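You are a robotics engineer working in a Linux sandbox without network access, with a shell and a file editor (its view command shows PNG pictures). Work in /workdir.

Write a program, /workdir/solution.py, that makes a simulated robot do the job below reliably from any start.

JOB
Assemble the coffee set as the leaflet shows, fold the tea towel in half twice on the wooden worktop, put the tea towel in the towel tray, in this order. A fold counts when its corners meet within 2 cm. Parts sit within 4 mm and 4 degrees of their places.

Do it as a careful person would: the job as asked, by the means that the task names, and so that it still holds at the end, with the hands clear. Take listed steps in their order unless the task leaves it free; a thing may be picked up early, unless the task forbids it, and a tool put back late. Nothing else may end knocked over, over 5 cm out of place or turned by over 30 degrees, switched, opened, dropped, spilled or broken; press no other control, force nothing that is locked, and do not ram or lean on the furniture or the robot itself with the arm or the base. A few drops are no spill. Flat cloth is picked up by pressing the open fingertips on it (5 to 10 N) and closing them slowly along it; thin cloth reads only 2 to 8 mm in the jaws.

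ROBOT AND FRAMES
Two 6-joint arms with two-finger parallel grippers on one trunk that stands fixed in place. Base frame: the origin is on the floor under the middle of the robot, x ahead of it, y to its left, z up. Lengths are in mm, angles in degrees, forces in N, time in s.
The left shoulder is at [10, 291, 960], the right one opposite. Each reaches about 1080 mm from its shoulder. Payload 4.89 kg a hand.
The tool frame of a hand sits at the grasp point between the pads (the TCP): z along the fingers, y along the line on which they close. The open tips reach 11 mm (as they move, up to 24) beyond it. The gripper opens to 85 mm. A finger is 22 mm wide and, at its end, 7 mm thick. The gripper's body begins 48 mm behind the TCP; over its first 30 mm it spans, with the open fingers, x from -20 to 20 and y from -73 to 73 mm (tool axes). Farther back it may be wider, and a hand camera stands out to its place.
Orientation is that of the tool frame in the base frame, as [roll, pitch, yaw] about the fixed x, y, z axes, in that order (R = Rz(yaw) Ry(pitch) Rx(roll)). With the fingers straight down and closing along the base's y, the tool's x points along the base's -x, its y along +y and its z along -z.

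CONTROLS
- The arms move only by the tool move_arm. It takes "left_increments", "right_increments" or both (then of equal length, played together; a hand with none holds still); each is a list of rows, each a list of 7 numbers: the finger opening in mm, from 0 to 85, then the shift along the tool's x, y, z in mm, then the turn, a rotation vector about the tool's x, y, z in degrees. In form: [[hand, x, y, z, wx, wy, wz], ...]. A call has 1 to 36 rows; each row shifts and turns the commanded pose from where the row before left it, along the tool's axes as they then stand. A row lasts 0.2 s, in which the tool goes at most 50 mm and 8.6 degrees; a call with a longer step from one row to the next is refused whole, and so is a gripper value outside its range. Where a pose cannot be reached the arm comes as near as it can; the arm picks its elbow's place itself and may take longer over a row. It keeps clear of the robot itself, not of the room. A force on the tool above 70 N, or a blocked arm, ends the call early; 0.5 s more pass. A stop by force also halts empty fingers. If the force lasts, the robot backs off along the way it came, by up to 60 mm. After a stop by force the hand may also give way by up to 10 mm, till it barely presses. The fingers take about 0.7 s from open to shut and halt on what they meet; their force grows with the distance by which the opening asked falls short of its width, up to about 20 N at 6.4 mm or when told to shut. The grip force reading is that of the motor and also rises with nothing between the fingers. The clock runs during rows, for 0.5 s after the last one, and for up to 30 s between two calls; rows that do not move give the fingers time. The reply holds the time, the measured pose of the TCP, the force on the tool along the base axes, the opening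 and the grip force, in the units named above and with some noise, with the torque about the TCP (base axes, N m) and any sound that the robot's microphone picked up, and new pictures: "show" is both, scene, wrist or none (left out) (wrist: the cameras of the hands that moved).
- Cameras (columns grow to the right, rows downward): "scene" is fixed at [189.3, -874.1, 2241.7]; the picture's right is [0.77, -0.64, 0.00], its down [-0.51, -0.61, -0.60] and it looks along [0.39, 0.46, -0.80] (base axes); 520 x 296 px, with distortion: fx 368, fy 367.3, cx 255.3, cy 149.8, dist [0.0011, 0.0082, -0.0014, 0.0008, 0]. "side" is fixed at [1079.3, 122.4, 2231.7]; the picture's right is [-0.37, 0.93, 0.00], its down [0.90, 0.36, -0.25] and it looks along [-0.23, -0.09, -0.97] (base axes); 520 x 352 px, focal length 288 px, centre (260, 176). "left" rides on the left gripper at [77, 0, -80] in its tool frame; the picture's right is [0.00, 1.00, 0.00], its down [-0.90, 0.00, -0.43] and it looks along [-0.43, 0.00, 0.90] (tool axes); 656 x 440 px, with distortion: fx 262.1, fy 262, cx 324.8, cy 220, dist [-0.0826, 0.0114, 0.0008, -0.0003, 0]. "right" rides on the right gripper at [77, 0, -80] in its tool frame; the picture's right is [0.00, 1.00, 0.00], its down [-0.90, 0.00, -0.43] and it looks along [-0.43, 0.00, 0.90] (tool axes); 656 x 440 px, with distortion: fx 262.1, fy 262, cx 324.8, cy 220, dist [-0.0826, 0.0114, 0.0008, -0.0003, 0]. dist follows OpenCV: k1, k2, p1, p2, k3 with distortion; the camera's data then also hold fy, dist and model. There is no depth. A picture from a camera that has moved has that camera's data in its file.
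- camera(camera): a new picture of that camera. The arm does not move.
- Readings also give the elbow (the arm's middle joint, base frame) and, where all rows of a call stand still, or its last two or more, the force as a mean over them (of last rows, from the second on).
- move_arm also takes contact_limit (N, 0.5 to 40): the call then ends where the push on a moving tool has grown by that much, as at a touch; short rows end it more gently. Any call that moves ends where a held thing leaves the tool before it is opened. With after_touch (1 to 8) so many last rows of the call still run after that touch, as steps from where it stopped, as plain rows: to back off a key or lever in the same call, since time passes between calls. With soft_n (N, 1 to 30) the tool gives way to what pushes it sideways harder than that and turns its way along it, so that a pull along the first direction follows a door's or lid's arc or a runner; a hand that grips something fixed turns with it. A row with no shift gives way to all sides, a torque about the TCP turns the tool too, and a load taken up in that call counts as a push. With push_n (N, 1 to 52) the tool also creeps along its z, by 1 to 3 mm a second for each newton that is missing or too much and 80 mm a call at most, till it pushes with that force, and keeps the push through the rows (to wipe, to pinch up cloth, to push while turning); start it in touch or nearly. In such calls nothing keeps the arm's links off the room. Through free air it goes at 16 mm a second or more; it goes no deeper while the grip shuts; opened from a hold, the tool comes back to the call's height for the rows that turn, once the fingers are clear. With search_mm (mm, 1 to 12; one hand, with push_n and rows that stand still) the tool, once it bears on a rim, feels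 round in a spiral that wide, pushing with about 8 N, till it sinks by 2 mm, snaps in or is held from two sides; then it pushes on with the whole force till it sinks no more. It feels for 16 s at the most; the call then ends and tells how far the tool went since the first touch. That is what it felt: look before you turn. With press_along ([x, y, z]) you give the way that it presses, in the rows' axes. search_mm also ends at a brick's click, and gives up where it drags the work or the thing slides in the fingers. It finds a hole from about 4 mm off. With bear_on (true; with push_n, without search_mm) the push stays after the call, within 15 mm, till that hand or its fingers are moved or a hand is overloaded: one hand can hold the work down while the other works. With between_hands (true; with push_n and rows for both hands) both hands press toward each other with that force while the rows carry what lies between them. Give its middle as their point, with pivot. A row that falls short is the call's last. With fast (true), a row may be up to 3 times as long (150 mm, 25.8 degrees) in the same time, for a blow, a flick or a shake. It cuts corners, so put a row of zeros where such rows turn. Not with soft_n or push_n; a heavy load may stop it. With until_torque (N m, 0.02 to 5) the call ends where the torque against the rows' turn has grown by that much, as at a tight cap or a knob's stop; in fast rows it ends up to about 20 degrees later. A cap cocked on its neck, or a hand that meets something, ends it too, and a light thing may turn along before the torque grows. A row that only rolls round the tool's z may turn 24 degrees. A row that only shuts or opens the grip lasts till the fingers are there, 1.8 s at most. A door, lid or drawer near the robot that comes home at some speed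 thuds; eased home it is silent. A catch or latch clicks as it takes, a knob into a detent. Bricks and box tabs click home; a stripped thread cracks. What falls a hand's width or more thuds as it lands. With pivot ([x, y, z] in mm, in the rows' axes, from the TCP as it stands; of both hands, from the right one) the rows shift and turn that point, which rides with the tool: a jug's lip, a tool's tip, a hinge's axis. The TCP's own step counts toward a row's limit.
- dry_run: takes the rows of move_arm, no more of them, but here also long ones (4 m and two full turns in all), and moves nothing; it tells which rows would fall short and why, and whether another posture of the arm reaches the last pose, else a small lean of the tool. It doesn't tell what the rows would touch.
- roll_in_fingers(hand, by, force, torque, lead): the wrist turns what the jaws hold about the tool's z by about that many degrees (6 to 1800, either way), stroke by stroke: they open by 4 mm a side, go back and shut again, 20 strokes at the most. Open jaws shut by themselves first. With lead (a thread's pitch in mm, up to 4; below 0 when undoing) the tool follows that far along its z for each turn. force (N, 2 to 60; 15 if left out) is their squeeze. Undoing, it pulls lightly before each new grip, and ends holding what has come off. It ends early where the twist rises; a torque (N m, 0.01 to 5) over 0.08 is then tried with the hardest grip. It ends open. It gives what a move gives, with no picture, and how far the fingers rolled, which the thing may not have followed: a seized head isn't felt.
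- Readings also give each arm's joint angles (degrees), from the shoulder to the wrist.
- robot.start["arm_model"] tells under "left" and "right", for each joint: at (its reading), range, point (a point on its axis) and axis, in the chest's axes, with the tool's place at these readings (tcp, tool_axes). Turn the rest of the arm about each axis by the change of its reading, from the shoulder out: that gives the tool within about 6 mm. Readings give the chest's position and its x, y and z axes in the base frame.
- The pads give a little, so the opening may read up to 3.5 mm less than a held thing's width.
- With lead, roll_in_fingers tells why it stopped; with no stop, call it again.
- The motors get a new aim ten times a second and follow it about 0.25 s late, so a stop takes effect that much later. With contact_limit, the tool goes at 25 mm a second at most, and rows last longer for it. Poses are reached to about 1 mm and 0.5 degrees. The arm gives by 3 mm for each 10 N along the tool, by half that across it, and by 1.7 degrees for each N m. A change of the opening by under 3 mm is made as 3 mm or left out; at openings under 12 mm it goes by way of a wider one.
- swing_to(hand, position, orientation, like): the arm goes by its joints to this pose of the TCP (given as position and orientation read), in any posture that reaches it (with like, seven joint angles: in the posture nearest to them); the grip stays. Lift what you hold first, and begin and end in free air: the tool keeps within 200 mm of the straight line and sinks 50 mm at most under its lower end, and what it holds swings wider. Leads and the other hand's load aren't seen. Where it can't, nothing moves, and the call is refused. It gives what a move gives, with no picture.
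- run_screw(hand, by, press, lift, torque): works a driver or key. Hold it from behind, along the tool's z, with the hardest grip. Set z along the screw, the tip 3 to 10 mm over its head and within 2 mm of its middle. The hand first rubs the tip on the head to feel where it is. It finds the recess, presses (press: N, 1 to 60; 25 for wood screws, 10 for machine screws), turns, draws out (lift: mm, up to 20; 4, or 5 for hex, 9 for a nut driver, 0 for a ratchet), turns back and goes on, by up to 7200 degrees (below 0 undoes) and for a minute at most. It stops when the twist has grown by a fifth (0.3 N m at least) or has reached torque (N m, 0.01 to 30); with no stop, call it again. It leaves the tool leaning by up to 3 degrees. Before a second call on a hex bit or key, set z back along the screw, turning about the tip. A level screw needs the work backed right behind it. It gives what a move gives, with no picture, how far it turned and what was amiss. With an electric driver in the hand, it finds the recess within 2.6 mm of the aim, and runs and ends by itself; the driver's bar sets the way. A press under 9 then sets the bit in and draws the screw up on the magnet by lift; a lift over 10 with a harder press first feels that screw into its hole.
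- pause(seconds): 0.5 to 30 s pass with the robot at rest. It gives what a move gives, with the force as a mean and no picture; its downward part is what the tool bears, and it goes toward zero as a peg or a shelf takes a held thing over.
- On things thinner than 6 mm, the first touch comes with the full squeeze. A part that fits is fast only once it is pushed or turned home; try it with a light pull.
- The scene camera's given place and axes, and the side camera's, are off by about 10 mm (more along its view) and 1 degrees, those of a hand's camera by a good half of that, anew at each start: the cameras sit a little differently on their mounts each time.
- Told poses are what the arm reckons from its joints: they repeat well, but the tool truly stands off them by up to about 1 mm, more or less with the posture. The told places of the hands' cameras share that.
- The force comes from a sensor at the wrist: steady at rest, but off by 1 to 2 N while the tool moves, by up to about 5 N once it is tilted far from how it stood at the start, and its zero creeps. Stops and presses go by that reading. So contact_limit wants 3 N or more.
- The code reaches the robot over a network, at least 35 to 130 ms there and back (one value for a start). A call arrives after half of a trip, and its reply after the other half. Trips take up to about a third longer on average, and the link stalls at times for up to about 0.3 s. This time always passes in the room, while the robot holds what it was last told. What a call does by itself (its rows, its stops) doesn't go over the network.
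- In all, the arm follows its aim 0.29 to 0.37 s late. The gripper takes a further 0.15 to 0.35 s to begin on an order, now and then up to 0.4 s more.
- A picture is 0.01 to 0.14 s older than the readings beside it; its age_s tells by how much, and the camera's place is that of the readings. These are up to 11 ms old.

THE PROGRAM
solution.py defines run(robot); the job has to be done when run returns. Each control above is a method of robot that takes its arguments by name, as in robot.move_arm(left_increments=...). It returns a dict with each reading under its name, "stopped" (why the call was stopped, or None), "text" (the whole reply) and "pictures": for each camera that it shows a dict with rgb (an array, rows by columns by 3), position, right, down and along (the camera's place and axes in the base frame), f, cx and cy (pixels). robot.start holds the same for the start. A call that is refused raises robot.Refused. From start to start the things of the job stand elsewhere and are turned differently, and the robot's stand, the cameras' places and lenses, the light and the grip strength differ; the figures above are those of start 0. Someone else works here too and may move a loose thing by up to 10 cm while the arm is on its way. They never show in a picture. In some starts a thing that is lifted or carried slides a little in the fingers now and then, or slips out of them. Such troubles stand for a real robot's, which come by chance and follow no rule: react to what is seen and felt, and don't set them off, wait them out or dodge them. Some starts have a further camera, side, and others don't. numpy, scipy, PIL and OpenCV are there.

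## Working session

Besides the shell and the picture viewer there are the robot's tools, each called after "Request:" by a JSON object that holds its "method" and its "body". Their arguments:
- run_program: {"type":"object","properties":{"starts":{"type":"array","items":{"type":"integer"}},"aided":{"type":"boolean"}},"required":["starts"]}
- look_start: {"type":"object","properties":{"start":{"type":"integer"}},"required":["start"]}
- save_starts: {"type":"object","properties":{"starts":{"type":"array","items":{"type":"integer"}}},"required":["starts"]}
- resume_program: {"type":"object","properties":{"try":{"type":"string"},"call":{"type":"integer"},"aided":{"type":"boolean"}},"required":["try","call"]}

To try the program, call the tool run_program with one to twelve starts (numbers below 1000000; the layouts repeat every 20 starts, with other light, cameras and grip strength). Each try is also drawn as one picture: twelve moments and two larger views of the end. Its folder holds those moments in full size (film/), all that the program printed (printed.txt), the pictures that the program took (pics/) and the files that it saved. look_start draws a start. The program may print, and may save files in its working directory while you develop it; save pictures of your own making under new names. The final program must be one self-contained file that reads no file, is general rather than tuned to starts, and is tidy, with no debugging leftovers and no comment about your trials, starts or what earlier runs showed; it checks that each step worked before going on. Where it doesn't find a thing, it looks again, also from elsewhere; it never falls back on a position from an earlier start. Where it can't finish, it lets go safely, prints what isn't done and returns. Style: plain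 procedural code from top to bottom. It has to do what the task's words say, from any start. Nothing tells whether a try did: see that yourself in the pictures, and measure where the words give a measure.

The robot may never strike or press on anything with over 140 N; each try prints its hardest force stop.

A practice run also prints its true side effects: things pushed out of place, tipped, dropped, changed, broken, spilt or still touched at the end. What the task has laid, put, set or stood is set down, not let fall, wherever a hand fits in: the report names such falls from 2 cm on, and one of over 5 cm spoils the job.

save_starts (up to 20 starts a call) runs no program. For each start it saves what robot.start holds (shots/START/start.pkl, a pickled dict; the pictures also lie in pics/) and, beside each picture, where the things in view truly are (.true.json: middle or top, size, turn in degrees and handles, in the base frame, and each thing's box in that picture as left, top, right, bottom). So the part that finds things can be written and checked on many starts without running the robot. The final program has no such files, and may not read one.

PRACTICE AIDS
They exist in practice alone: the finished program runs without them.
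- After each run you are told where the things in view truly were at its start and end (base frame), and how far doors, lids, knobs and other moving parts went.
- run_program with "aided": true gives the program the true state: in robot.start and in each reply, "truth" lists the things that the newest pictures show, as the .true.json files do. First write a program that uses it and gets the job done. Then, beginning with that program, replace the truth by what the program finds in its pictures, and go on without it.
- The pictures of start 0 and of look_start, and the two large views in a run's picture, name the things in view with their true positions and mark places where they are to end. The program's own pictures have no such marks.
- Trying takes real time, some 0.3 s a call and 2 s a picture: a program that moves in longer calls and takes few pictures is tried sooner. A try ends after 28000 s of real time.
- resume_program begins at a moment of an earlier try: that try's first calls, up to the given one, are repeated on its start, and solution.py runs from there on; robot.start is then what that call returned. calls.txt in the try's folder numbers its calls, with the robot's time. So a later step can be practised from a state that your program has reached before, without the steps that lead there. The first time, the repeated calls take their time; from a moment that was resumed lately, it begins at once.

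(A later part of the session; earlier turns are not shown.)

```bash
cd /workdir && cat src/c_see.py; cat src/dbg.py src/dbg2.py; cat tmp/tab4.py; ls runs/067_start2266 runs/067_start2275
```

```text
# ---------------------------------------------------------------- pictures

def view(hand):
    """The newest picture of a hand's camera, with its tones and the pixels that the fingers leave free."""
    picture = now['pictures'][hand]
    log = np.log(picture['rgb'].astype(np.float32) + 6)
    tones = [log.mean(2), log[..., 2] - log[..., 0], log[..., 1] - 0.55 * log[..., 0] - 0.45 * log[..., 2]]
    tones.append(tones[BLUE] - np.float32(np.interp(picture['rgb'][..., 0], (244, 252), (0, 0.14))))
    t = 8 + 1.1 * width(hand)
    finger = np.array([(0, 408), (t + 10, 408), (t + 12, 355), (t + 8, 330), (t - 12, 280), (t - 12, 256), (t + 36, 256),
                       (t + 80, 325), (t + 150, 335), (t + 235, 425), (t + 235, 445), (0, 445)])
    free = np.ones(log.shape[:2], np.uint8)
    for side in (1, -1):
        cv2.fillPoly(free, [np.int32(finger * (side, 1) + (picture['cx'], picture['cy'] - 220))], 0)
    return dict(picture, hand=hand, tones=tones, free=free, position=vec(*picture['position']),
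                axes=np.array([picture['right'], picture['down'], picture['along']], float))


def eye(v, correction=None):
    """The place and the axes (as rows) of a view's camera, corrected for how it sits on its mount."""
    c = known[v['hand']] if correction is None else correction
    return v['position'] + c[:3] @ v['axes'], Rotation.from_rotvec(c[3:], degrees=True).as_matrix() @ v['axes']


def project(v, points):
    place, R = eye(v)
    q = (points - place) @ R.T
    depth = np.maximum(q[..., 2], 1)
    x, y = q[..., 0] / depth, q[..., 1] / depth
    k1, k2, p1, p2, k3 = v.get('dist', np.zeros(5))
    r = np.minimum(x * x + y * y, 4)
    s = 1 + r * (k1 + r * (k2 + r * k3))
    column = v['f'] * (x * s + 2 * p1 * x * y + p2 * (r + 2 * x * x)) + v['cx']
    row = v.get('fy', v['f']) * (y * s + p1 * (r + 2 * y * y) + 2 * p2 * x * y) + v['cy']
    return np.stack([column, row], -1).astype(np.float32)


def plane(low, high, cell, z):
    """A grid of points at height z; its rows go along x and its columns along y."""
    x, y = np.meshgrid(*[np.arange(low[k], high[k] + 1e-6, cell) for k in (0, 1)], indexing='ij')
    return np.stack([x, y, np.full_like(x, z)], -1)


def sample(image, pixels):
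    return cv2.remap(image, pixels, None, cv2.INTER_LINEAR)


def blur(image, sigma):
    return cv2.GaussianBlur(image, (0, 0), sigma)


def matches(a, b, half, span):
    """Where patches of one flattened picture lie in another: row, column, shift and how firm the shift is."""
    for r, c in np.argwhere((a[1] & b[1])[::20, ::20]) * 20:
        n = half + span
        s = cv2.matchTemplate(b[0][r - n:r + n + 1, c - n:c + n + 1], a[0][r - half:r + half + 1, c - half:c + half + 1],
                              cv2.TM_CCOEFF_NORMED)
        i, j = np.unravel_index(s.argmax(), s.shape)
        if s[i, j] < 0.6 or not (0 < i < 2 * span and 0 < j < 2 * span):
            continue
        k = s[i - 1:i + 2, j - 1:j + 2].astype(float)
        mixed = (k[0, 2] + k[2, 0] - k[0, 0] - k[2, 2]) / 4
        bend = np.array([[2 * k[1, 1] - k[0, 1] - k[2, 1], mixed], [mixed, 2 * k[1, 1] - k[1, 0] - k[1, 2]]])
        if np.linalg.eigvalsh(bend)[0] > 0.004:
            shift = vec(i, j) - span + np.linalg.solve(bend, vec(k[2, 1] - k[0, 1], k[1, 2] - k[1, 0]) / 2)
            yield r, c, shift, np.linalg.cholesky(bend / 0.2)


def calibrate(views):
    """Finds how both hand cameras sit on their mounts, from the wood grain that their views have in common."""
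    cell, half = 1.5, 14
    P = plane((560, -680), (1150, 700), cell, TABLE)
    for span in (12, 3):
        flat = []
        for v in views:
            pixels = project(v, P)
            light = sample(v['tones'][LIGHT], pixels)
            seen = sample(v['free'], pixels) * (norm(P - v['position']) < 560)
            flat.append((np.clip(blur(light, 0.8) - blur(light, 4), -0.08, 0.08),
                         cv2.erode(seen, np.ones((2 * (half + span) + 1,) * 2, np.uint8), borderValue=0)))
        pairs = []
        for i, j in itertools.combinations(range(len(views)), 2):
            found = [(P[r, c], P[r, c] + vec(*shift * cell, 0), firm) for r, c, shift, firm in matches(flat[i], flat[j], half, span)]
            if found:
                here, there, firm = map(np.array, zip(*found))
                rays = [(v, (points - eye(v)[0]) @ eye(v)[1].T) for v, points in ((views[i], here), (views[j], there))]
                pairs.append((*rays, firm))

        def landing(x, v, rays):
            place, R = eye(v, x[:6] if v['hand'] == 'left' else x[6:])
            d = rays @ R
            return place[:2] + d[:, :2] * (TABLE - place[2]) / d[:, 2:]

        def misses(x):
            apart = [np.einsum('ni,nij->nj', landing(x, *a) - landing(x, *b), firm).ravel() for a, b, firm in pairs]
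            return np.concatenate(apart + [x * np.tile((0.1, 0.1, 0.1, 0.8, 0.8, 0.8), 2)])

        x = np.r_[known['left'], known['right']]
        for scale in (3, 1, 0.4):
            x = least_squares(misses, x, loss='cauchy', f_scale=scale).x
        known['left'], known['right'] = x[:6], x[6:]
    agree = np.abs(misses(x)) < 0.6
    return agree.sum() > 400 and agree.mean() > 0.5


def circle_map(views, circles, low, high, cell, z, least=0.6):
    """How well a thing with these circles fits the views (up to 1) with its foot at each point of a grid."""
    n = int(43 / cell) + 2
    dx, dy = np.mgrid[-n:n + 1, -n:n + 1] * cell
    distance = np.hypot(dx, dy) + 1e-6
    total = weight = 0
    for tone, sign, radius, height in circles:
        P = plane(low[:2] - n * cell, high[:2] + n * cell, cell, z + height)
        ring = np.exp(-2 * ((distance - radius) / cell) ** 2)
        ring /= ring.sum()
        along_x = along_y = seen = 0
        for v in views:
            pixels = project(v, P)
            trust = cv2.erode(sample(v['free'], pixels), None) * np.clip((560 - norm(P - v['position'])) / 200, 0, 1)
            gx, gy = np.gradient(sample(v['tones'][tone], pixels), cell)
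            k = trust / np.sqrt(gx * gx + gy * gy + FAINT[tone] ** 2)
            along_x, along_y, seen = along_x + gx * k, along_y + gy * k, seen + trust
        total = total - sign * (cv2.filter2D(along_x, -1, ring * dx / distance) + cv2.filter2D(along_y, -1, ring * dy / distance))
        weight = weight + cv2.filter2D(seen, -1, ring)
    return (total / np.maximum(weight, least * len(circles)))[n:-n, n:-n]


def spot(views, circles, near, span, least=0.6):
    """The score and the foot of the best fit within span (mm, one value or one for x and y) of a foot."""
    for cell in (1.5, 0.5) if np.max(span) > 12 else (0.5,):
        fit = blur(circle_map(views, circles, near[:2] - span, near[:2] + span, cell, near[2], least), 0.5 / cell)
        near = np.r_[near[:2] - span + cell * vec(*np.unravel_index(fit.argmax(), fit.shape)), near[2]]
        span = 3
    return fit.max(), near


def mosaic(views, P, tone, share=0.5):
    """A tone at the points P: of the views that see a point, the one that this share of them lies below."""
    layers = []
    for v in views:
        pixels = project(v, P)
        layers.append(np.where(sample(v['free'], pixels) > 0, sample(v['tones'][tone], pixels) - wood(v)[tone], np.nan))
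    layers = np.sort(layers, axis=0)
    rank = np.maximum(np.isfinite(layers).sum(0) - 1, 0) * share
    return np.take_along_axis(layers, rank.astype(int)[None], 0)[0]


def wood(v):
    """The tones of bare wood in a view: the reddest large part of what it shows of the worktop."""
    if 'wood' not in v:
        pixels = project(v, plane((620, -600), (1100, 700), 6, TABLE))
        tones = np.stack([sample(tone, pixels)[sample(v['free'], pixels) > 0] for tone in v['tones']], 1)
        low, high = np.percentile(tones[:, BLUE], (10, 25))
        v['wood'] = np.median(tones[(tones[:, BLUE] >= low) & (tones[:, BLUE] <= high)], axis=0)
        v['wood'][PALE] = v['wood'][BLUE]
    return v['wood']


def find_front_edge(views):
    """Looks for the line where the wood begins and notes its x."""
    P = plane((480, -450), (760, 450), 1, TABLE)
    blue = np.nan_to_num(mosaic(views, P, BLUE), nan=0.5)
    step = np.median(blue[:-4] - blue[4:], axis=1)
    known['edge'] = P[ndimage.gaussian_filter1d(step, 1).argmax() + 2, 0, 0]
    return step.max() > 0.1


def find_leaflet(views):
    """The x of the leaflet's foot: the nearest long pale band behind the parts."""
    feet = np.array([known[name] for name in CIRCLES if name in known])
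    P = plane((feet[:, 0].max(), feet[:, 1].min()), (known['edge'] + 600, feet[:, 1].max()), 2, TABLE)
    pale = ndimage.binary_opening(np.nan_to_num(mosaic(views, P, BLUE)) > 0.25, np.ones((2, 70)))
    rows = np.flatnonzero(pale.any(1))
    return P[rows[0] if len(rows) else -1, 0, 0] - 5


def viewpoint(x, y, z, tilt, spin):
    p = posed((x, y, z), tilt, spin)
    return shifted(p, *-axes(p) @ CAMERA)


def survey(hands, aside=0):
    """Pictures from every viewpoint of these hands, moved aside by so many mm."""
    views = []
    for k in range(len(SURVEY['right'])):
        goals = {hand: shifted(viewpoint(*SURVEY[hand][k]), -aside, aside) for hand in hands}
        if k == 0 and 'leaflet' in known:
            travel(goals['right'], hull(85), obstacles())
        move(goals, grip=85, rest=2, show='wrist')
        views += [view(hand) for hand in hands if hand in now['pictures']]
    return views




# ======== debugging wrapper (not part of the final program)
import builtins, os, pickle, re, time, traceback
np.set_printoptions(precision=1, suppress=True, linewidth=220)
TRUE = {}; SHOTS = []; TAG = ['']
def log(*a):
    with open('log.txt', 'a') as f: builtins.print('%6.1f' % now.get('t', 0), *a, file=f)
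def start_no():
    m = re.search(r'start(\d+)', os.getcwd()); return int(m.group(1)) if m else -1
def absorb():
    for t in now.get('truth') or []: TRUE[t['name']] = t
def short(x):
    if isinstance(x, dict): return 'D'
    if isinstance(x, (list, tuple)): return '[' + ','.join(short(k) for k in x[:6]) + ']'
    if isinstance(x, np.ndarray): return (str(x) if x.shape != (4, 3) else ' '.join('(%d,%d)' % tuple(k[:2]) for k in x)) if x.size <= 12 else 'A'
    if isinstance(x, (float, np.floating)): return '%.2f' % x
    return str(x)
def traced(name, args=2, after=None):
    f = globals()[name]
    def g(*a, **k):
        TAG.append(name + ' ' + ' '.join(x for x in a if isinstance(x, str))); t = time.process_time()
        try: r = f(*a, **k)
        finally: TAG.pop()
        log('#', name, *[short(x) for x in a[:args]], '->', short(r), 'cpu %.1f' % (time.process_time()-t), after(*a) if after else '')
        return r
    globals()[name] = g
_play = play
def play(paths, grips=None, **o):
    r = _play(paths, grips, **o); absorb()
    if (not r or 'contact_limit' in o) and not TAG[-1].startswith('touch'): log('  play', TAG[-1], r, now['stopped'], *[(h, str(pose(h)), 'to', str(paths[h][-1]), 'F', now[h+'_force'], 'w', width(h)) for h in paths])
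    return r
_view = view
def view(hand):
    v = _view(hand)
    SHOTS.append(dict(tag=TAG[-1], hand=hand, pic=dict(now['pictures'][hand]), pose=pose(hand), truth=dict(TRUE), w=width(hand), t=now['t']))
    return v
def err(name):
    if name not in TRUE or name not in known: return ''
    t = TRUE[name]; return 'err %s z%s tilt %s' % (known[name][:2]-t['centre'][:2], t['foot_top_z'], t['tilt'])
def inhand(name, *a):
    if name not in TRUE: return ''
    p = pose('right'); t = TRUE[name]
    return 'in hand %s held %s tilt %s w %s' % ((vec(*t['centre'])-(0, 0, PARTS[name]['height']/2)-p[:3])@axes(p), a[3], t['tilt'], width('right'))
def off(views, name):
    s = 'seen %s ' % (known[name]-seat_of(name))
    if name in TRUE:
        b = TRUE['serving board']; c = vec(*b['centre'])+heading(b['yaw'])*(45.5 if name == 'milk pot' else -33.5)
        s += 'true %s z%s tilt %s' % ((TRUE[name]['centre']-c)[:2], TRUE[name]['foot_top_z'], TRUE[name]['tilt'])
    return s
traced('calibrate', 0, lambda *a: (str(known['left']), str(known['right'])))
traced('find_front_edge', 0, lambda *a: TRUE.get('wooden worktop', {}).get('top'))
traced('find_leaflet', 0, lambda *a: TRUE.get('coffee set leaflet', {}).get('centre'))
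traced('find_board', 0); traced('find_part', 2, lambda v, n: err(n)); traced('look_again', 1); traced('survey', 0)
traced('plan_grip'); traced('pick', 1, lambda n, l: (err(n), width('right'))); traced('set_down', 1, inhand)
traced('touch_down', 0); traced('board_in_place', 1); traced('is_seated', 2, off); traced('put', 1)
_run = run
def run(robot):
    try: _run(robot)
    except Exception: log('# crash', traceback.format_exc())
    log('# over')
    pickle.dump(dict(shots=SHOTS, known=known), open('shots.pkl', 'wb'))
def print(*a): log('# PRINT', *a)


def tow(*a):
    if 'tea towel' not in TRUE: return ''
    t = TRUE['tea towel']; c = np.array(t['own_corners']); E = TRUE['wooden worktop']['top'][0]-315 if 0 else known['edge']
    d = {f'{a}{b}': np.linalg.norm((c[a]-c[b])[:2]) for a, b in [(0,1),(3,2),(0,3),(1,2),(0,2),(1,3)]}
    f = lambda a, b: '(%+d,%+d,%d)' % (*(c[a]-c[b])[:2], c[a][2]-910)
    if d['01'] > 200 and d['03'] > 300: return 'TRUE ' + ' '.join('(%d,%d,%d)' % tuple(k-(0, 0, 910)) for k in c)
    if d['03'] > 300: rel = 'c1%s c3(%d,%d,%d) c2-c3%s' % (f(1,0), c[3][0]-E, c[3][1], c[3][2]-910, f(2,3))
    else: rel = ' '.join('c%d%s' % (k, f(k,0)) for k in (1, 2, 3))
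    return 'TRUE c0(%d,%d,%d) ' % (c[0][0]-E, c[0][1], c[0][2]-910) + rel + ' top %d MAX %.0f' % (t['top_z']-910, max(d.values()) if d['03'] < 300 else max(d['01'], d['32']))
def peek(tag, hand='left'):
    now.update({k: v for k, v in now['robot'].camera(camera='scene').items() if k == 'truth'}); absorb(); log('# peek', tag, tow())
for _n in ('see_towel', 'see_stack'): traced(_n, 0, tow)
traced('take_hems', 1, lambda h, *a: (width(h), tow() if h == 'left' else ''))
_stay = stay
def stay(hands, grips, **o):
    r = _stay(hands, grips, **o)
    if TAG[-1].startswith('take_hems') and width(hands[0]) > 4: log('# thick', hands, width(hands[0]))
    return r
traced('pinch', 2, lambda h, *a: [width(k) for k in h])
for _n in ('fold_sideways', 'carry'): traced(_n, 0)
traced('is_in_tray', 0, lambda: (TRUE['towel tray']['centre'], TRUE['tea towel']['centre']) if TRUE else '')
traced('see_tray', 0, lambda: (str(known['tray']), '%.1f' % known['tray turn'], TRUE.get('towel tray', {}).get('centre'), TRUE.get('towel tray', {}).get('yaw')))
import re,glob,sys,numpy as np
NV=int(sys.argv[1]); rows=[]
num=lambda s:[int(x) for x in re.findall(r'(?<![c\d])[-+]?\d+',re.sub(r'c\d(-c\d)?','',s))]
for run in sys.argv[2:]:
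  for f in sorted(glob.glob(f'runs/{run}_start*/log.txt')):
    L=open(f).read(); no=int(re.search(r'start(\d+)',f).group(1))
    st=[num(s) for s in re.findall(r'see_stack -> .*TRUE (.*)',L)]
    odd=re.findall('PRINT.*|thick.*|play.*False.{60}|crash',L)
    if len(st)<3: print(no,'incomplete',odd); continue
    w=re.findall(r'take_hems left -> \w+ cpu \S+ \(([\d.]+)',L)
    g=lambda s:' '.join('(%+3d,%+3d)'%(s[k],s[k+1]) for k in (3,6,9))+' M%2d'%s[-1]
    rows.append((no//20%NV,no,'w',*w,'M%2d |'%st[0][-1],g(st[1]),'|',g(st[-1]),'| d1 %+d d2 %+d d3 %+d'%tuple(st[-1][k]-st[1][k] for k in (3,6,9)),'top %d>%d'%(st[1][-2],st[-1][-2]),*odd))
for r in sorted(rows): print(*r)
runs/067_start2266:
calls.txt
film
film.png
log.txt
pics
printed.txt
shots.pkl
solution.py

runs/067_start2275:
calls.txt
film
film.png
log.txt
pics
printed.txt
shots.pkl
solution.py
```

```bash
cd /workdir && for r in 060 061 062 063 064 066; do echo "== $r"; f=$(ls -d runs/${r}_start* | head -1); grep -hE "^(SIDE_OVER|END_OVERHANG|QUARTER_TURN|WAY_UP|OFF_CENTRE|ASIDE|V =)" $f/solution.py | cut -c1-170; python3 tmp/tab4.py 3 $r | cut -c1-190; done
```

```text
== 060
OFF_CENTRE = 12                     # how far toward its four corners the folded towel's open end is clamped
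ASIDE = 2                           # how far the first fold sets the top layer to the right
SIDE_OVER = {'left': 4, 'right': 9}
WAY_UP = ((-2, 3, 88), (-3, 25, 75), (10, 80, 50), (45, 150, 30), (90, 235, 30))
782 incomplete []
== 061
OFF_CENTRE = 12                     # how far toward its four corners the folded towel's open end is clamped
ASIDE = 2                           # how far the first fold sets the top layer to the right
SIDE_OVER = {'left': 4, 'right': 9}
WAY_UP = ((-2, 3, 88), (-3, 25, 75), (10, 80, 50), (45, 150, 30), (90, 235, 30))
V = start_no()//20 % 2
0 961 w 3.7 M 9 | ( +5, +0) ( +2, +7) ( +6, +4) M 8 | ( +6, +1) ( +8, +7) (+18, +6) M19 | d1 +1 d2 +6 d3 +12 top 19>23
0 965 w 3.6 M 9 | ( +3, -1) ( +0, +6) ( +5, +0) M 8 | ( +7, +3) ( +9, +6) (+20, +2) M20 | d1 +4 d2 +9 d3 +15 top 19>23
0 968 w 3.3 M12 | ( +4, +0) (-10, +3) ( -5, +0) M14 | ( +6, -1) ( +2, +6) (+11, +6) M13 | d1 +2 d2 +12 d3 +16 top 19>23
0 971 w 3.4 M11 | ( +2, -5) ( -9, +0) ( -3, -8) M12 | ( +4, -1) ( -2, +0) ( +8, -5) M11 | d1 +2 d2 +7 d3 +11 top 24>27
0 972 w 3.6 M 8 | ( +3, -3) ( -4, +3) ( +3, -1) M 9 | ( +6, -1) ( +3, +4) (+15, +3) M15 | d1 +3 d2 +7 d3 +12 top 27>28
0 979 w 4.0 M 9 | ( +5, -1) ( -3, +1) ( +2, +0) M 8 | ( +6, +0) ( +3, +3) (+12, +3) M12 | d1 +1 d2 +6 d3 +10 top 19>23 play set_down filter chamber False stopped in row 7 (right hand): the h
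1 983 w 4.1 M15 | ( +0, -6) ( -1, +2) (-11, -7) M13 | ( +2, +0) ( -8, +4) ( -4, +1) M11 | d1 +2 d2 -7 d3 +7 top 37>34 thick ['left'] 4.1
1 987 w 3.5 M10 | ( +2, +0) ( -7, +7) ( -8, -2) M11 | ( +7, +2) ( -2, +9) ( +7, +5) M11 | d1 +5 d2 +5 d3 +15 top 22>25
1 989 w 3.6 M13 | ( +1, -5) ( -1, +2) ( +3,-11) M14 | ( +3, -3) ( +5, +4) (+12, -9) M15 | d1 +2 d2 +6 d3 +9 top 20>24 play fold_sideways  False None ('left', '[ 746.1 -102.5 1014.1   -0.1   
1 990 w 4.0 M 8 | ( +1, -5) ( +3, +4) ( +6, -3) M 9 | ( +3, -3) (+18,+10) (+26, +6) M27 | d1 +2 d2 +15 d3 +20 top 22>27
1 993 w 2.3 3.6 M15 | ( +4, -1) ( +1,+15) ( +4,+11) M16 | ( +5, +0) ( +4,+15) (+13,+14) M19 | d1 +1 d2 +3 d3 +9 top 21>24
1 997 w 3.7 M10 | ( +1, -3) ( -2, +5) ( +4, +3) M 9 | ( +4, -1) ( +5, +7) (+14, +6) M15 | d1 +3 d2 +7 d3 +10 top 18>24
== 062
END_OVERHANG = 28                   # the same for the folded towel's open end
OFF_CENTRE = 12                     # how far toward its four corners the folded towel's open end is clamped
ASIDE = 2                           # how far the first fold sets the top layer to the right
SIDE_OVER = {'left': 4, 'right': 9}
WAY_UP = ((-2, 3, 88), (-3, 25, 75), (10, 80, 50), (45, 150, 30), (90, 235, 30))
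V = start_no()//20 % 3
ASIDE = 3
SIDE_OVER = [{'left': -6, 'right': 11}, {'left': -12, 'right': 11}, {'left': -9, 'right': 12}][V]
0 2040 w 3.6 M 6 | ( +4, -4) ( +2, -2) ( +7, -3) M 8 | ( +4, -3) ( +9, -2) (+17, +0) M17 | d1 +0 d2 +7 d3 +10 top 19>23
0 2042 w 3.1 M13 | ( +3, -1) (-10, +6) ( -6, +4) M15 | ( +9, +1) ( +0, +8) ( +9, +8) M12 | d1 +6 d2 +10 d3 +15 top 21>25
0 2046 w 3.2 M11 | ( +3, -6) ( -8, -3) ( -4, -5) M11 | ( +5, -5) ( +4, +1) (+12, +1) M12 | d1 +2 d2 +12 d3 +16 top 24>23
0 2055 w 4.2 M10 | ( +3, -5) ( +5, +4) ( +7, -1) M 9 | ( +6, -4) (+15, +6) (+19, +3) M19 | d1 +3 d2 +10 d3 +12 top 22>22 thick ['left'] 4.2
1 2000 w 3.5 M 5 | ( +3, -6) ( +1, -3) ( +4, -6) M 7 | ( +7, -2) ( +9, +2) (+16, +1) M16 | d1 +4 d2 +8 d3 +12 top 22>24
1 2002 w 3.6 M14 | ( +6, -5) ( +7, +6) (+12, +7) M14 | ( +3, -4) ( +3, +4) (+11, +7) M14 | d1 -3 d2 -4 d3 -1 top 20>22
1 2006 w 3.6 M 8 | ( +2, -7) ( +3, +0) ( +5, -7) M 9 | ( +4, -5) (+10, +1) (+18, -3) M18 | d1 +2 d2 +7 d3 +13 top 25>27
1 2015 w 3.6 M 7 | ( +3, -5) ( +4, +1) ( +7, -5) M 9 | ( +5, -2) ( +9, +1) (+17, -2) M17 | d1 +2 d2 +5 d3 +10 top 20>23
2 2020 w 3.6 M12 | ( +1, -4) (-10, +3) ( -6, -2) M13 | ( +6, -4) ( -7, +3) ( +0, -1) M15 | d1 +5 d2 +3 d3 +6 top 22>27
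2 2022 w 4.0 M 6 | ( +4, -8) ( +4, -4) ( +7, -7) M10 | ( +6, -2) (+12, +2) (+21, +4) M21 | d1 +2 d2 +8 d3 +14 top 19>25
2 2026 w 3.5 M13 | ( +2, -8) (-10, -2) ( -5, -3) M13 | ( +6, -5) ( -3, +0) ( +7, +1) M10 | d1 +4 d2 +7 d3 +12 top 25>22
2 2035 w 3.6 M10 | ( +2, -5) ( -8, -1) ( -6, -7) M11 | ( +7, -2) ( +2, +1) ( +9, -3) M 9 | d1 +5 d2 +10 d3 +15 top 21>26
== 063
END_OVERHANG = 28                   # the same for the folded towel's open end
OFF_CENTRE = 12                     # how far toward its four corners the folded towel's open end is clamped
ASIDE = 3                           # how far the first fold sets the top layer to the right
SIDE_OVER = {'left': 4, 'right': 9}
WAY_UP = ((-2, 3, 88), (-3, 25, 75), (10, 80, 50), (45, 150, 30), (90, 235, 30))
V = start_no()//20 % 3
SIDE_OVER = [{'left': -14, 'right': 11}, {'left': -14, 'right': 11}, {'left': -14, 'right': 11}][V]
0 2100 w 3.6 M14 | ( +2, -5) (-12, -2) ( -7, -5) M14 | ( +6, -1) ( +1, +2) ( +8, +1) M 8 | d1 +4 d2 +13 d3 +15 top 18>22
0 2102 w 4.0 M 8 | ( +3, -8) ( +6, -3) ( +8, -5) M 9 | (-32,+42) (-30,+43) (-25,+42) M53 | d1 -35 d2 -36 d3 -33 top 20>25
0 2106 w 4.0 M 6 | ( +4, -9) ( +5, -8) ( +6,-13) M14 | ( +5, -9) (+10, -8) (+16,-10) M19 | d1 +1 d2 +5 d3 +10 top 22>24
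0 2115 w 4.1 M10 | ( +5, -7) ( +6, +5) ( +9, +0) M12 | ( +6, -6) ( +9, +6) (+17, +3) M17 | d1 +1 d2 +3 d3 +8 top 19>23 thick ['left'] 4.1
1 2060 w 3.5 M 9 | ( +3, -5) ( -1, -7) ( +1,-12) M12 | ( +3, -5) ( +2, -7) (+10, -9) M13 | d1 +0 d2 +3 d3 +9 top 26>29
1 2062 w 3.6 M10 | ( +2, -7) ( -2, +3) ( +1, +0) M11 | ( +5, -4) ( +3, +4) (+12, +4) M13 | d1 +3 d2 +5 d3 +11 top 22>24
1 2066 w 3.6 M 9 | ( +2, -9) ( -5, -3) ( -4, -8) M 9 | ( +6, -6) ( +3, +0) ( +9, -3) M 9 | d1 +4 d2 +8 d3 +13 top 23>24
1 2075 w 3.5 M10 | ( +4, -3) ( +4, +5) ( +8, +0) M 8 | ( -3, -4) ( -1, +3) ( +6, -1) M 9 | d1 -7 d2 -5 d3 -2 top 19>23
2 2080 w 3.5 M 9 | ( +2, -7) (-11, -8) ( -5, -9) M14 | ( +5, -6) ( -5, -6) ( +3, -5) M10 | d1 +3 d2 +6 d3 +8 top 23>26
2 2082 w 3.5 M17 | (+10,-12) ( +2, +3) ( -2, -2) M17 | ( +8, +7) ( +2,+18) ( +7,+18) M19 | d1 -2 d2 +0 d3 +9 top 23>30
2 2086 w 3.2 M16 | ( +3, +3) (-13,+10) ( -4,+17) M17 | (+10, +5) ( -5,+10) ( +7,+21) M22 | d1 +7 d2 +8 d3 +11 top 19>27
2 2095 w 5.1 M15 | ( +3, -1) (-12, +1) ( -3, +3) M15 | ( +9, +0) ( -2, +5) (+11, +8) M14 | d1 +6 d2 +10 d3 +14 top 22>25 thick ['left'] 7.1 thick ['left'] 5.1
== 064
END_OVERHANG = 26                   # the same for the folded towel's four corners
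OFF_CENTRE = 12                     # how far toward its four corners the folded towel's open end is clamped
ASIDE = 3                           # how far the first fold sets the top layer to the right
SIDE_OVER = {'left': -14, 'right': 11}
WAY_UP = ((-2, 3, 88), (-3, 25, 75), (10, 80, 50), (45, 150, 30), (90, 235, 30))
1 2121 w 3.3 M10 | ( +3, -6) ( -6, -1) ( -5, -7) M10 | ( +6, -5) ( +2, +0) ( +9, -2) M 9 | d1 +3 d2 +8 d3 +14 top 24>24
1 2123 w 3.9 M 9 | ( +4, -9) ( +3, +0) ( +5, -4) M10 | ( +6, -8) ( +5, -1) (+15, +0) M15 | d1 +2 d2 +2 d3 +10 top 23>26
1 2124 w 3.6 M 8 | ( +4, -6) ( -3, +0) ( +1, -3) M 9 | ( +6, -4) ( +5, +2) (+13, +1) M13 | d1 +2 d2 +8 d3 +12 top 23>24
1 2125 w 4.0 M 6 | ( +2,-10) ( +0, -4) ( +2, -8) M10 | ( +4, -9) ( +6, -4) (+13, -7) M15 | d1 +2 d2 +6 d3 +11 top 25>28
1 2127 w 4.2 M 7 | ( +4, -5) ( -1, -6) ( +3, -9) M 9 | ( +5, -6) ( +3, -7) (+12, -7) M14 | d1 +1 d2 +4 d3 +9 top 22>23 thick ['left'] 4.2
1 2128 w 4.0 M 8 | ( +4, -7) ( +4, +1) ( +6, -3) M 8 | ( +8, -7) (+10, +1) (+16, +0) M16 | d1 +4 d2 +6 d3 +10 top 21>23
1 2129 w 3.1 M15 | ( +3, +0) ( -9, +9) ( -6, +1) M15 | ( +6, -1) ( -2, +9) ( +7, +6) M13 | d1 +3 d2 +7 d3 +13 top 25>26
1 2131 w 4.0 M 8 | ( +3, -4) ( +4, +5) ( +8, -1) M 9 | ( +4, -4) ( +7, +4) (+16, +3) M16 | d1 +1 d2 +3 d3 +8 top 20>24
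1 2133 w 4.0 M10 | ( +2, -4) ( +4, +4) ( +5, -3) M 8 | ( +5, -4) ( +9, +4) (+14, +0) M14 | d1 +3 d2 +5 d3 +9 top 22>26
1 2136 w 3.7 M10 | ( +4, -5) ( -2, +3) ( +2, +0) M10 | ( +5, -5) ( +4, +3) (+12, +3) M12 | d1 +1 d2 +6 d3 +10 top 22>22
1 2138 w 3.9 M 5 | ( +4, -5) ( +0, -1) ( +3, -4) M 6 | ( +6, -4) ( +8, -1) (+17, +0) M17 | d1 +2 d2 +8 d3 +14 top 19>23 play set_down filter press False stopped in row 11 (right hand): the h
1 2139 w 3.5 M12 | ( +3, -3) ( -8, +4) ( -5, +0) M13 | ( +8, -2) ( +1, +5) (+10, +5) M11 | d1 +5 d2 +9 d3 +15 top 20>22
== 066
QUARTER_TURN = -96                  # the hand's turn that sets the open end along that edge, as the cloth lags
OFF_CENTRE = 12                     # how far toward its four corners the folded towel's open end is clamped
ASIDE = 3                           # how far the first fold sets the top layer to the right
SIDE_OVER = {'left': -14, 'right': 12}
WAY_UP = ((-2, 3, 88), (-3, 25, 75), (10, 80, 50), (45, 150, 30), (90, 235, 30))
V = start_no()//20 % 3
QUARTER_TURN = [-96, -96, -100][V]
OFF_CENTRE = [12, 30, 12][V]
0 2160 w 5.5 M14 | ( +2, -5) (-12, +0) ( -7, -6) M15 | ( +2, -2) (-11, +1) ( -1, +4) M13 | d1 +0 d2 +1 d3 +6 top 22>28 thick ['left'] 6.0 thick ['left'] 5.5
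0 2162 w 3.6 M12 | ( +2, -6) ( -2, +6) ( +0, +5) M13 | ( +5, -1) ( -1, +5) ( +9,+12) M15 | d1 +3 d2 +1 d3 +9 top 25>23 thick ['left'] 8.8 thick ['left'] 7.3
0 2166 w 3.5 M13 | ( +2, -6) ( -8,-10) ( -6,-14) M15 | ( +5, -5) ( -4,-11) ( +5,-10) M12 | d1 +3 d2 +4 d3 +11 top 26>25
0 2175 w 3.8 M 8 | ( +2, -7) ( -3, +1) ( +0, -4) M 9 | ( +7, -2) ( +7, +6) (+15, +4) M16 | d1 +5 d2 +10 d3 +15 top 21>24
1 2180 w 3.8 M11 | ( +4, -7) ( +5, +2) ( +9, +2) M10 | ( +7, -1) (+10, +8) (+21,+12) M24 | d1 +3 d2 +5 d3 +12 top 19>23
1 2182 w 4.1 M13 | ( +3, -3) ( -6, +7) ( -4, +6) M13 | ( +7, +2) ( +0,+11) ( +7,+13) M15 | d1 +4 d2 +6 d3 +11 top 23>26 thick ['left'] 4.1
1 2186 w 4.8 M13 | ( +4, +1) ( -8, +5) ( +0, +4) M13 | ( +2, +9) ( -9, +8) ( +4,+12) M14 | d1 -2 d2 -1 d3 +4 top 25>25 thick ['left'] 4.8
1 2195 w 4.0 M 7 | ( +4, -9) ( +3, -3) ( +7, -4) M10 | ( +7, -7) ( +9, +0) (+18, +2) M18 | d1 +3 d2 +6 d3 +11 top 20>27
2 2200 w 3.9 M 6 | ( +1, -8) ( -2, -6) ( -1,-11) M11 | ( +5, -5) (+10, -1) (+16, -4) M16 | d1 +4 d2 +12 d3 +17 top 21>26
2 2202 w 4.0 M22 | (+11,-16) ( +6, +6) ( +8, +2) M23 | (+11, -7) (+12,+11) (+21,+13) M25 | d1 +0 d2 +6 d3 +13 top 21>24
2 2206 w 3.8 M17 | ( +6,-11) ( +4, +7) ( +9, +1) M18 | (+10, -5) (+10,+12) (+22,+11) M25 | d1 +4 d2 +6 d3 +13 top 23>36
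2 2215 w 3.8 M 9 | ( +2,-10) ( +4, -2) ( +6, -7) M10 | ( +6, +0) (+14, +6) (+22, +5) M23 | d1 +4 d2 +10 d3 +16 top 20>25
```

```bash
cd /workdir && tail -22 runs/067_start2266/log.txt | cut -c1-260; echo; tail -12 runs/067_start2275/log.txt | cut -c1-260
```

```text
  94.2 # pinch [left] 24 -> True cpu 0.0 [2.4]
 102.0 # carry -> True cpu 0.0 
 114.7 # fold_sideways -> True cpu 0.1 
 120.4 # see_stack -> (554,-116) (700,-114) (702,84) (545,78) cpu 0.1 TRUE c0(-9,-117,-13) c1(-1,+3,5) c2(-8,+2,1) c3(-6,+3,8) top 21 MAX 8
 141.6 # see_tray -> None cpu 0.0 ('[761.9 458.6 910. ]', '-1.3', [762.0, 459.0, 925.0], -91.0)
 146.8 # see_stack -> (608,-62) (809,-64) (805,90) (606,87) cpu 0.1 TRUE c0(36,85,1) c1(+2,-8,12) c2(+1,+0,12) c3(+4,-3,18) top 20 MAX 8
 167.4   play take_hems left True None ('left', '[571.6  24.2 914.5  50.2  -0.3 -90.1]', 'to', '[572.   24.4 914.   50.    0.  -90. ]', 'F', [-3.7, -1.1, 1.5], 'w', 66.0)
 169.6 # take_hems left -> False cpu 0.0 (3.2, 'TRUE c0(-19,83,1) c1(+2,-5,11) c2(+1,+2,10) c3(+4,+1,19) top 22 MAX 7')
 180.9 # see_tray -> None cpu 0.0 ('[761.5 458.8 910. ]', '-1.4', [762.0, 459.0, 925.0], -91.0)
 186.1 # see_stack -> (550,-61) (753,-64) (754,74) (552,82) cpu 0.1 TRUE c0(-19,85,-6) c1(+1,-7,11) c2(+0,+0,11) c3(+3,-2,17) top 18 MAX 7
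 204.9   play take_hems left True None ('left', '[572.5  21.5 913.9  50.2  -0.5 -90. ]', 'to', '[572.   22.6 914.   50.    0.  -90. ]', 'F', [-3.1, -1.0, 1.8], 'w', 66.4)
 207.3 # take_hems left -> False cpu 0.0 (2.8, 'TRUE c0(-17,80,-21) c1(-7,-11,3) c2(-10,-4,2) c3(-8,-6,11) top 21 MAX 13')
 218.3 # see_tray -> None cpu 0.0 ('[762.1 458.3 910. ]', '-1.3', [762.0, 459.0, 925.0], -91.0)
 223.5 # see_stack -> (562,-65) (745,-64) (745,74) (548,81) cpu 0.1 TRUE c0(-16,83,-22) c1(-9,-7,1) c2(-10,+0,0) c3(-8,+0,7) top 18 MAX 11
 242.5   play take_hems left True None ('left', '[572.   20.6 913.4  49.8  -0.3 -90.1]', 'to', '[572.   20.3 914.   50.    0.  -90. ]', 'F', [-3.0, -0.9, 1.9], 'w', 66.0)
 244.8 # take_hems left -> False cpu 0.0 (2.8, 'TRUE c0(-11,84,-33) c1(-11,-6,-22) c2(-10,+2,-23) c3(-10,-8,-16) top 20 MAX 13')
 255.8 # see_tray -> None cpu 0.0 ('[761.6 458.5 910. ]', '-1.5', [762.0, 459.0, 925.0], -91.0)
 261.1 # see_stack -> (561,-63) (737,-63) (738,74) (553,84) cpu 0.1 TRUE c0(-10,84,-33) c1(-12,-6,-22) c2(-11,+2,-23) c3(-12,-1,-15) top 19 MAX 13
 281.9   play take_hems left True None ('left', '[572.   22.8 914.5  50.2  -0.2 -90.3]', 'to', '[572.   22.4 914.   50.    0.  -90. ]', 'F', [-3.3, -0.4, 1.9], 'w', 66.4)
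 284.2 # take_hems left -> False cpu 0.0 (0.0, 'TRUE c0(-1,85,-46) c1(-14,-6,-41) c2(-14,+1,-42) c3(-18,+1,-34) top 19 MAX 18')
 291.0 # PRINT Not done: put the tea towel in the tray (the tea towel could not be laid in the tray).
 296.1 # over

  94.8 # pinch [left] 24 -> True cpu 0.0 [2.3]
 102.4 # carry -> True cpu 0.0 
 115.5 # fold_sideways -> True cpu 0.1 
 121.4 # see_stack -> (556,-112) (704,-111) (714,83) (552,88) cpu 0.1 TRUE c0(-11,-103,-15) c1(-1,+3,3) c2(-2,-13,-2) c3(-2,-10,5) top 27 MAX 16
 139.2 # see_tray -> None cpu 0.0 ('[776.  450.8 910. ]', '-3.5', [777.0, 450.0, 925.0], -93.0)
 144.5 # see_stack -> (602,-53) (803,-63) (807,91) (605,95) cpu 0.1 TRUE c0(47,97,1) c1(+3,-7,11) c2(-13,-3,8) c3(-9,-5,15) top 22 MAX 16
 163.9   play take_hems left True None ('left', '[572.5  33.5 913.2  49.7  -0.2 -90.2]', 'to', '[572.   33.2 914.   50.    0.  -90. ]', 'F', [0.1, 0.9, 0.7], 'w', 66.4)
 166.7 # thick ['left'] 4.4
 166.7 # take_hems left -> True cpu 0.0 (4.4, 'TRUE c0(-7,96,0) c1(+3,-8,11) c2(-11,-7,2) c3(-11,-7,7) top 21 MAX 14')
 188.9   play  True None ('left', '[701.  468.  929.3  29.9  -2.  -93.6]', 'to', '[701.8 467.4 930.   29.9  -1.8 -93.5]', 'F', [0.7, 0.7, 0.5], 'w', 4.0)
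 210.3 # PRINT Not done: put the tea towel in the tray (the tea towel was not found folded twice).
 214.2 # over
```

```bash
cd /workdir && for r in $(ls runs | cut -c1-3 | sort -u | tail -40); do f=$(ls -d runs/${r}_start* | head -1); echo "$r $(grep -hE -A1 "^WAY_DOWN" $f/solution.py | grep -E "\(\(|\[" | tail -3 | cut -c1-260 | tr '\n' ' ')"; done | uniq -f1 | cut -c1-620; ls tmp; cat NOTES* 2>/dev/null | head -50
```

```text
028 
058 WAY_DOWN = ((115, 235, 30), (35, 125, 30), (-35, 60, 42), (-76, 36, 55)) 
061 WAY_DOWN = ((116, 235, 30), (36, 125, 30), (-39, 55, 30), (-79, 24, 30)) 
063 WAY_DOWN = ((130, 235, 30), (56, 125, 30), (-17, 50, 30), (-45, 20, 30), (-75, 20, 30)) 
a.png
arm.py
arm2.py
arm3.py
b.png
c.png
d.py
exp.py
fake.py
gap.py
hullview.py
i00.png
i01.png
i02.png
i03.png
i04.png
i05.png
i06.png
lay.png
lay.py
lay2.py
layvars.py
load.py
m.png
m2.png
m_left0.png
m_left1.png
m_right0.png
m_right1.png
m_scene0.png
m_scene1.png
m_side0.png
m_side1.png
mont.py
mounts.pkl
pics.py
probe.py
q
rect.py
rect2.py
replay.py
replay2.py
slip.py
sub.py
t1.py
t10.py
t11.py
t12.py
t13.py
t14.py
t15.py
t16.py
t17.py
t18.py
t19.py
t2.py
t20.py
t21.py
t22.py
t23.py
t24.py
t25.py
t26.py
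t27.py
t3.py
t30.py
t31.py
t4.py
t40.py
t41.py
t5.py
t6.py
t7.py
t8.py
t9.py
tab.py
tab2.py
tab3.py
tab4.py
tab5.py
tab6.py
tab7.py
var.py
var_lay.py
vars.py
vis0.py
```

```bash
cd /workdir && cat tmp/layvars.py | cut -c1-220; cat tmp/var_lay.py | cut -c1-220; for r in 054 055 056 057 058 059; do echo "== $r"; f=$(ls -d runs/${r}_start* | head -1); tail -14 $f/solution.py | grep -vE "^traced|^def (stay|tow|peek)|^for _n|^    (r =|if TAG|return r)|^_stay" | cut -c1-260; done
```

```text
FIRST = 42
VARS = [dict(way=BASE, peeks=True),
        dict(way=((-140, 130, 0), (-55, 130, 20), (35, 80, 35), (78, 25, 35))),
        dict(way=((-140, 130, 0), (-55, 130, -25), (35, 80, -45), (78, 30, -45))),
        dict(way=BASE, opening=30, inn=1),
        dict(way=BASE, anchor=(0, 0, 0)),
        dict(way=BASE, opening=56, inn=14)]

def assemble(): pass
V = start_no()//20 % 3
SIDE_OVER = {'left': 0, 'right': 4}
OPEN, INN, TRAY_WAY = [(46, 9, ((-140, 142), (-40, 142), (30, 80), (64, 22))),
                       (30, 1, ((-140, 147), (-35, 147), (45, 80), (84, 22))),
                       (38, 5, ((-140, 130), (-90, 135), (-45, 155), (-25, 155), (40, 80), (78, 22)))][V]
def lay_in_tray(corners):
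    middle, turn = known['tray'], known['tray turn']
    spine = (corners[2] + corners[3]) / 2
    p = vec(spine[0], spine[1] - INN, TABLE + 1, 0, 0, 0)
    move({'left': shifted(p, z=60)}, grip=OPEN, step=25)
    move({'left': shifted(p, z=6)}, step=6, contact_limit=6)
    lies = corners.mean(0)
    if pinch(['left'], OPEN, anchor=(0, -1, 0)):
        start = posed((*pose('left')[:2], TABLE))
        lies = middle + np.clip((start[:3] - middle) @ heading(turn), -35, 35) * heading(turn)
        down = [posed(lies + y * heading(turn + 90) + (0, 0, z), 0, turn) for y, z in TRAY_WAY]
        if not move({'left': [shifted(start, z=30), shifted(start, z=TRAY_WAY[0][1])] + down}, step=14):
            release('left')
            lies = vec(*pose('left')[:2], TABLE) - (0, 80, 0)
    stay(['left'], [24])
    raise_hands(['left'], 120)
    return lies
== 054
def assemble(): pass
ASIDE = 8
_carry = carry
def carry(paths, inward=0):
    if not inward: return _carry(paths)
    def c():
        t = TRUE['tea towel']; return np.array(t['own_corners'])
    c0 = c()[0]; out = []
    for a, b in ((0, 10), (10, 17), (17, 22), (22, 26), (26, 30), (30, 34)):
        play({h: np.vstack([p[a:b], p[b-1:b], p[b-1:b]]) for h, p in paths.items()}, show='wrist')
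        TAG.append('arc %d' % b); view('left'); view('right'); TAG.pop()
        out.append('%d:(%+d,%+d)' % (b, *(c()[0] - c0)[:2]))
    log('# ARC', *out, 'c3-hand', (c()[3] - pose('right')[:3]))
    return True
== 055
def carry(paths, inward=0):
    if not inward: return _carry(paths)
    def c():
        t = TRUE['tea towel']; return np.array(t['own_corners'])
    if start_no()//20 % 2:
        k = np.linspace(0, 33, 70)
        return _carry({h: np.stack([np.interp(k, np.arange(34), col) for col in p.T], 1) for h, p in paths.items()}, inward)
    c0 = c()[0]; out = []
    for a, b in ((0, 10), (10, 17), (17, 22), (22, 26), (26, 30), (30, 34)):
        play({h: np.vstack([p[a:b], p[b-1:b], p[b-1:b]]) for h, p in paths.items()}, show='wrist')
        TAG.append('arc %d' % b); view('left'); view('right'); TAG.pop()
        out.append('%d:(%+d,%+d)' % (b, *(c()[0] - c0)[:2]))
    log('# ARC', *out, 'c3-hand', (c()[3] - pose('right')[:3]))
    return True
== 056
    peek('clamped')
    up = [vec(edge + x, y, TABLE + z, lean, 0, -90) for x, z, lean in ((-3, 25, 75), (10, 80, 50), (45, 140, LEAN), (80, 185, LEAN))]
    lies = middle + (GRIP_AT - 100) * heading(turn + 90)
    down = [np.r_[lies + x * heading(turn) + (0, 0, z), lean * heading(turn)[:2], turn - 90] for x, z, lean in ((75, 185, LEAN), (20, 105, LEAN), (-35, 55, 30), (-72, 24, 30))]
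    log('# stretch', [int(stretch('left', p)) for p in down])
    move({'left': up}, step=14, show='both'); log('# hang', width('left'), tow())
    move({'left': down[:2]}, step=14, show='both'); log('# half', width('left'), tow())
    move({'left': down[2:]}, step=14, show='both'); log('# down', width('left'), tow())
    stay(['left'], [22])
    move({'left': [shifted(pose('left'), -20, 0, 18), shifted(pose('left'), -30, 0, 110)]}, step=10)
    return middle
def put_towel_away(middle):
    see_tray()
    is_in_tray(lay_in_tray(see_stack(middle)))
== 057
    peek('clamped')
    up = [vec(edge + x, y, TABLE + z, lean, 0, -90) for x, z, lean in ((-3, 25, 75), (10, 80, 50), (45, 150, LEAN), (90, 235, LEAN))]
    lies = middle + GRIP_AT * heading(turn + 90)
    down = [np.r_[lies + x * heading(turn) + (0, 0, z), lean * heading(turn)[:2], turn - 90] for x, z, lean in ((105, 235, LEAN), (25, 125, LEAN), (-50, 55, 30), (-90, 24, 30))]
    log('# stretch', [int(stretch('left', p)) for p in down])
    move({'left': up}, step=14, show='wrist'); log('# hang', width('left'), tow())
    move({'left': down[:2]}, step=14, show='wrist'); log('# half', width('left'), tow())
    move({'left': down[2:]}, step=14, show='wrist'); log('# down', width('left'), tow())
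    stay(['left'], [22])
    move({'left': [shifted(pose('left'), -15, 0, 22), shifted(pose('left'), -25, 0, 110)]}, step=10)
    return middle
def put_towel_away(middle):
    see_tray()
    look_down(lay_in_tray(see_stack(middle)), 280); log('# end', tow())
== 058

def assemble(): pass
V = start_no()//20 % 3
if V: WAY_UP = ((-2, 5, 70), (-3, 25, 65)) + WAY_UP[2:]
if V == 1: WAY_DOWN = WAY_DOWN[:2] + ((-37, 57, 38), (-80, 28, 45))
if V == 2: WAY_DOWN = WAY_DOWN[:2] + ((-33, 70, 48), (-72, 50, 65))
== 059
    import glob
    now.clear(); now.update(robot.start, robot=robot, left_asked=0, right_asked=18)
    known.update(pickle.load(open(sorted(glob.glob(f'/workdir/runs/*_start{start_no()}/shots.pkl'))[0], 'rb'))['known'])
    k = claim(); V = VARS[k % len(VARS)]; log('# variant', k, V)
    y = pose('left')[1]; turn = known['tray turn']
    up = [vec(known['edge'] + x, y, TABLE + z, lean, 0, -90) for x, z, lean in V.get('up', WAY_UP)]
    down = [np.r_[known['tray'] + x * heading(turn) + OFF_CENTRE * heading(turn + 90) + (0, 0, z), lean * heading(turn)[:2], turn - 90] for x, z, lean in V['down']]
    peek('start')
    move({'left': up[1:] + down[:1]}, step=14)
    for d in down[1:]:
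        move({'left': d}, step=V.get('step', 10)); peek(str(d[[0, 2, 3]] - (known['tray'][0], TABLE, 0)))
    stay(['left'], [V.get('open', 18)]); peek('open')
    p = pose('left')
    move({'left': [shifted(p, *-26 * axes(p)[:, 2]), shifted(p, -30, 0, 130)]}, step=8); peek('end')
```

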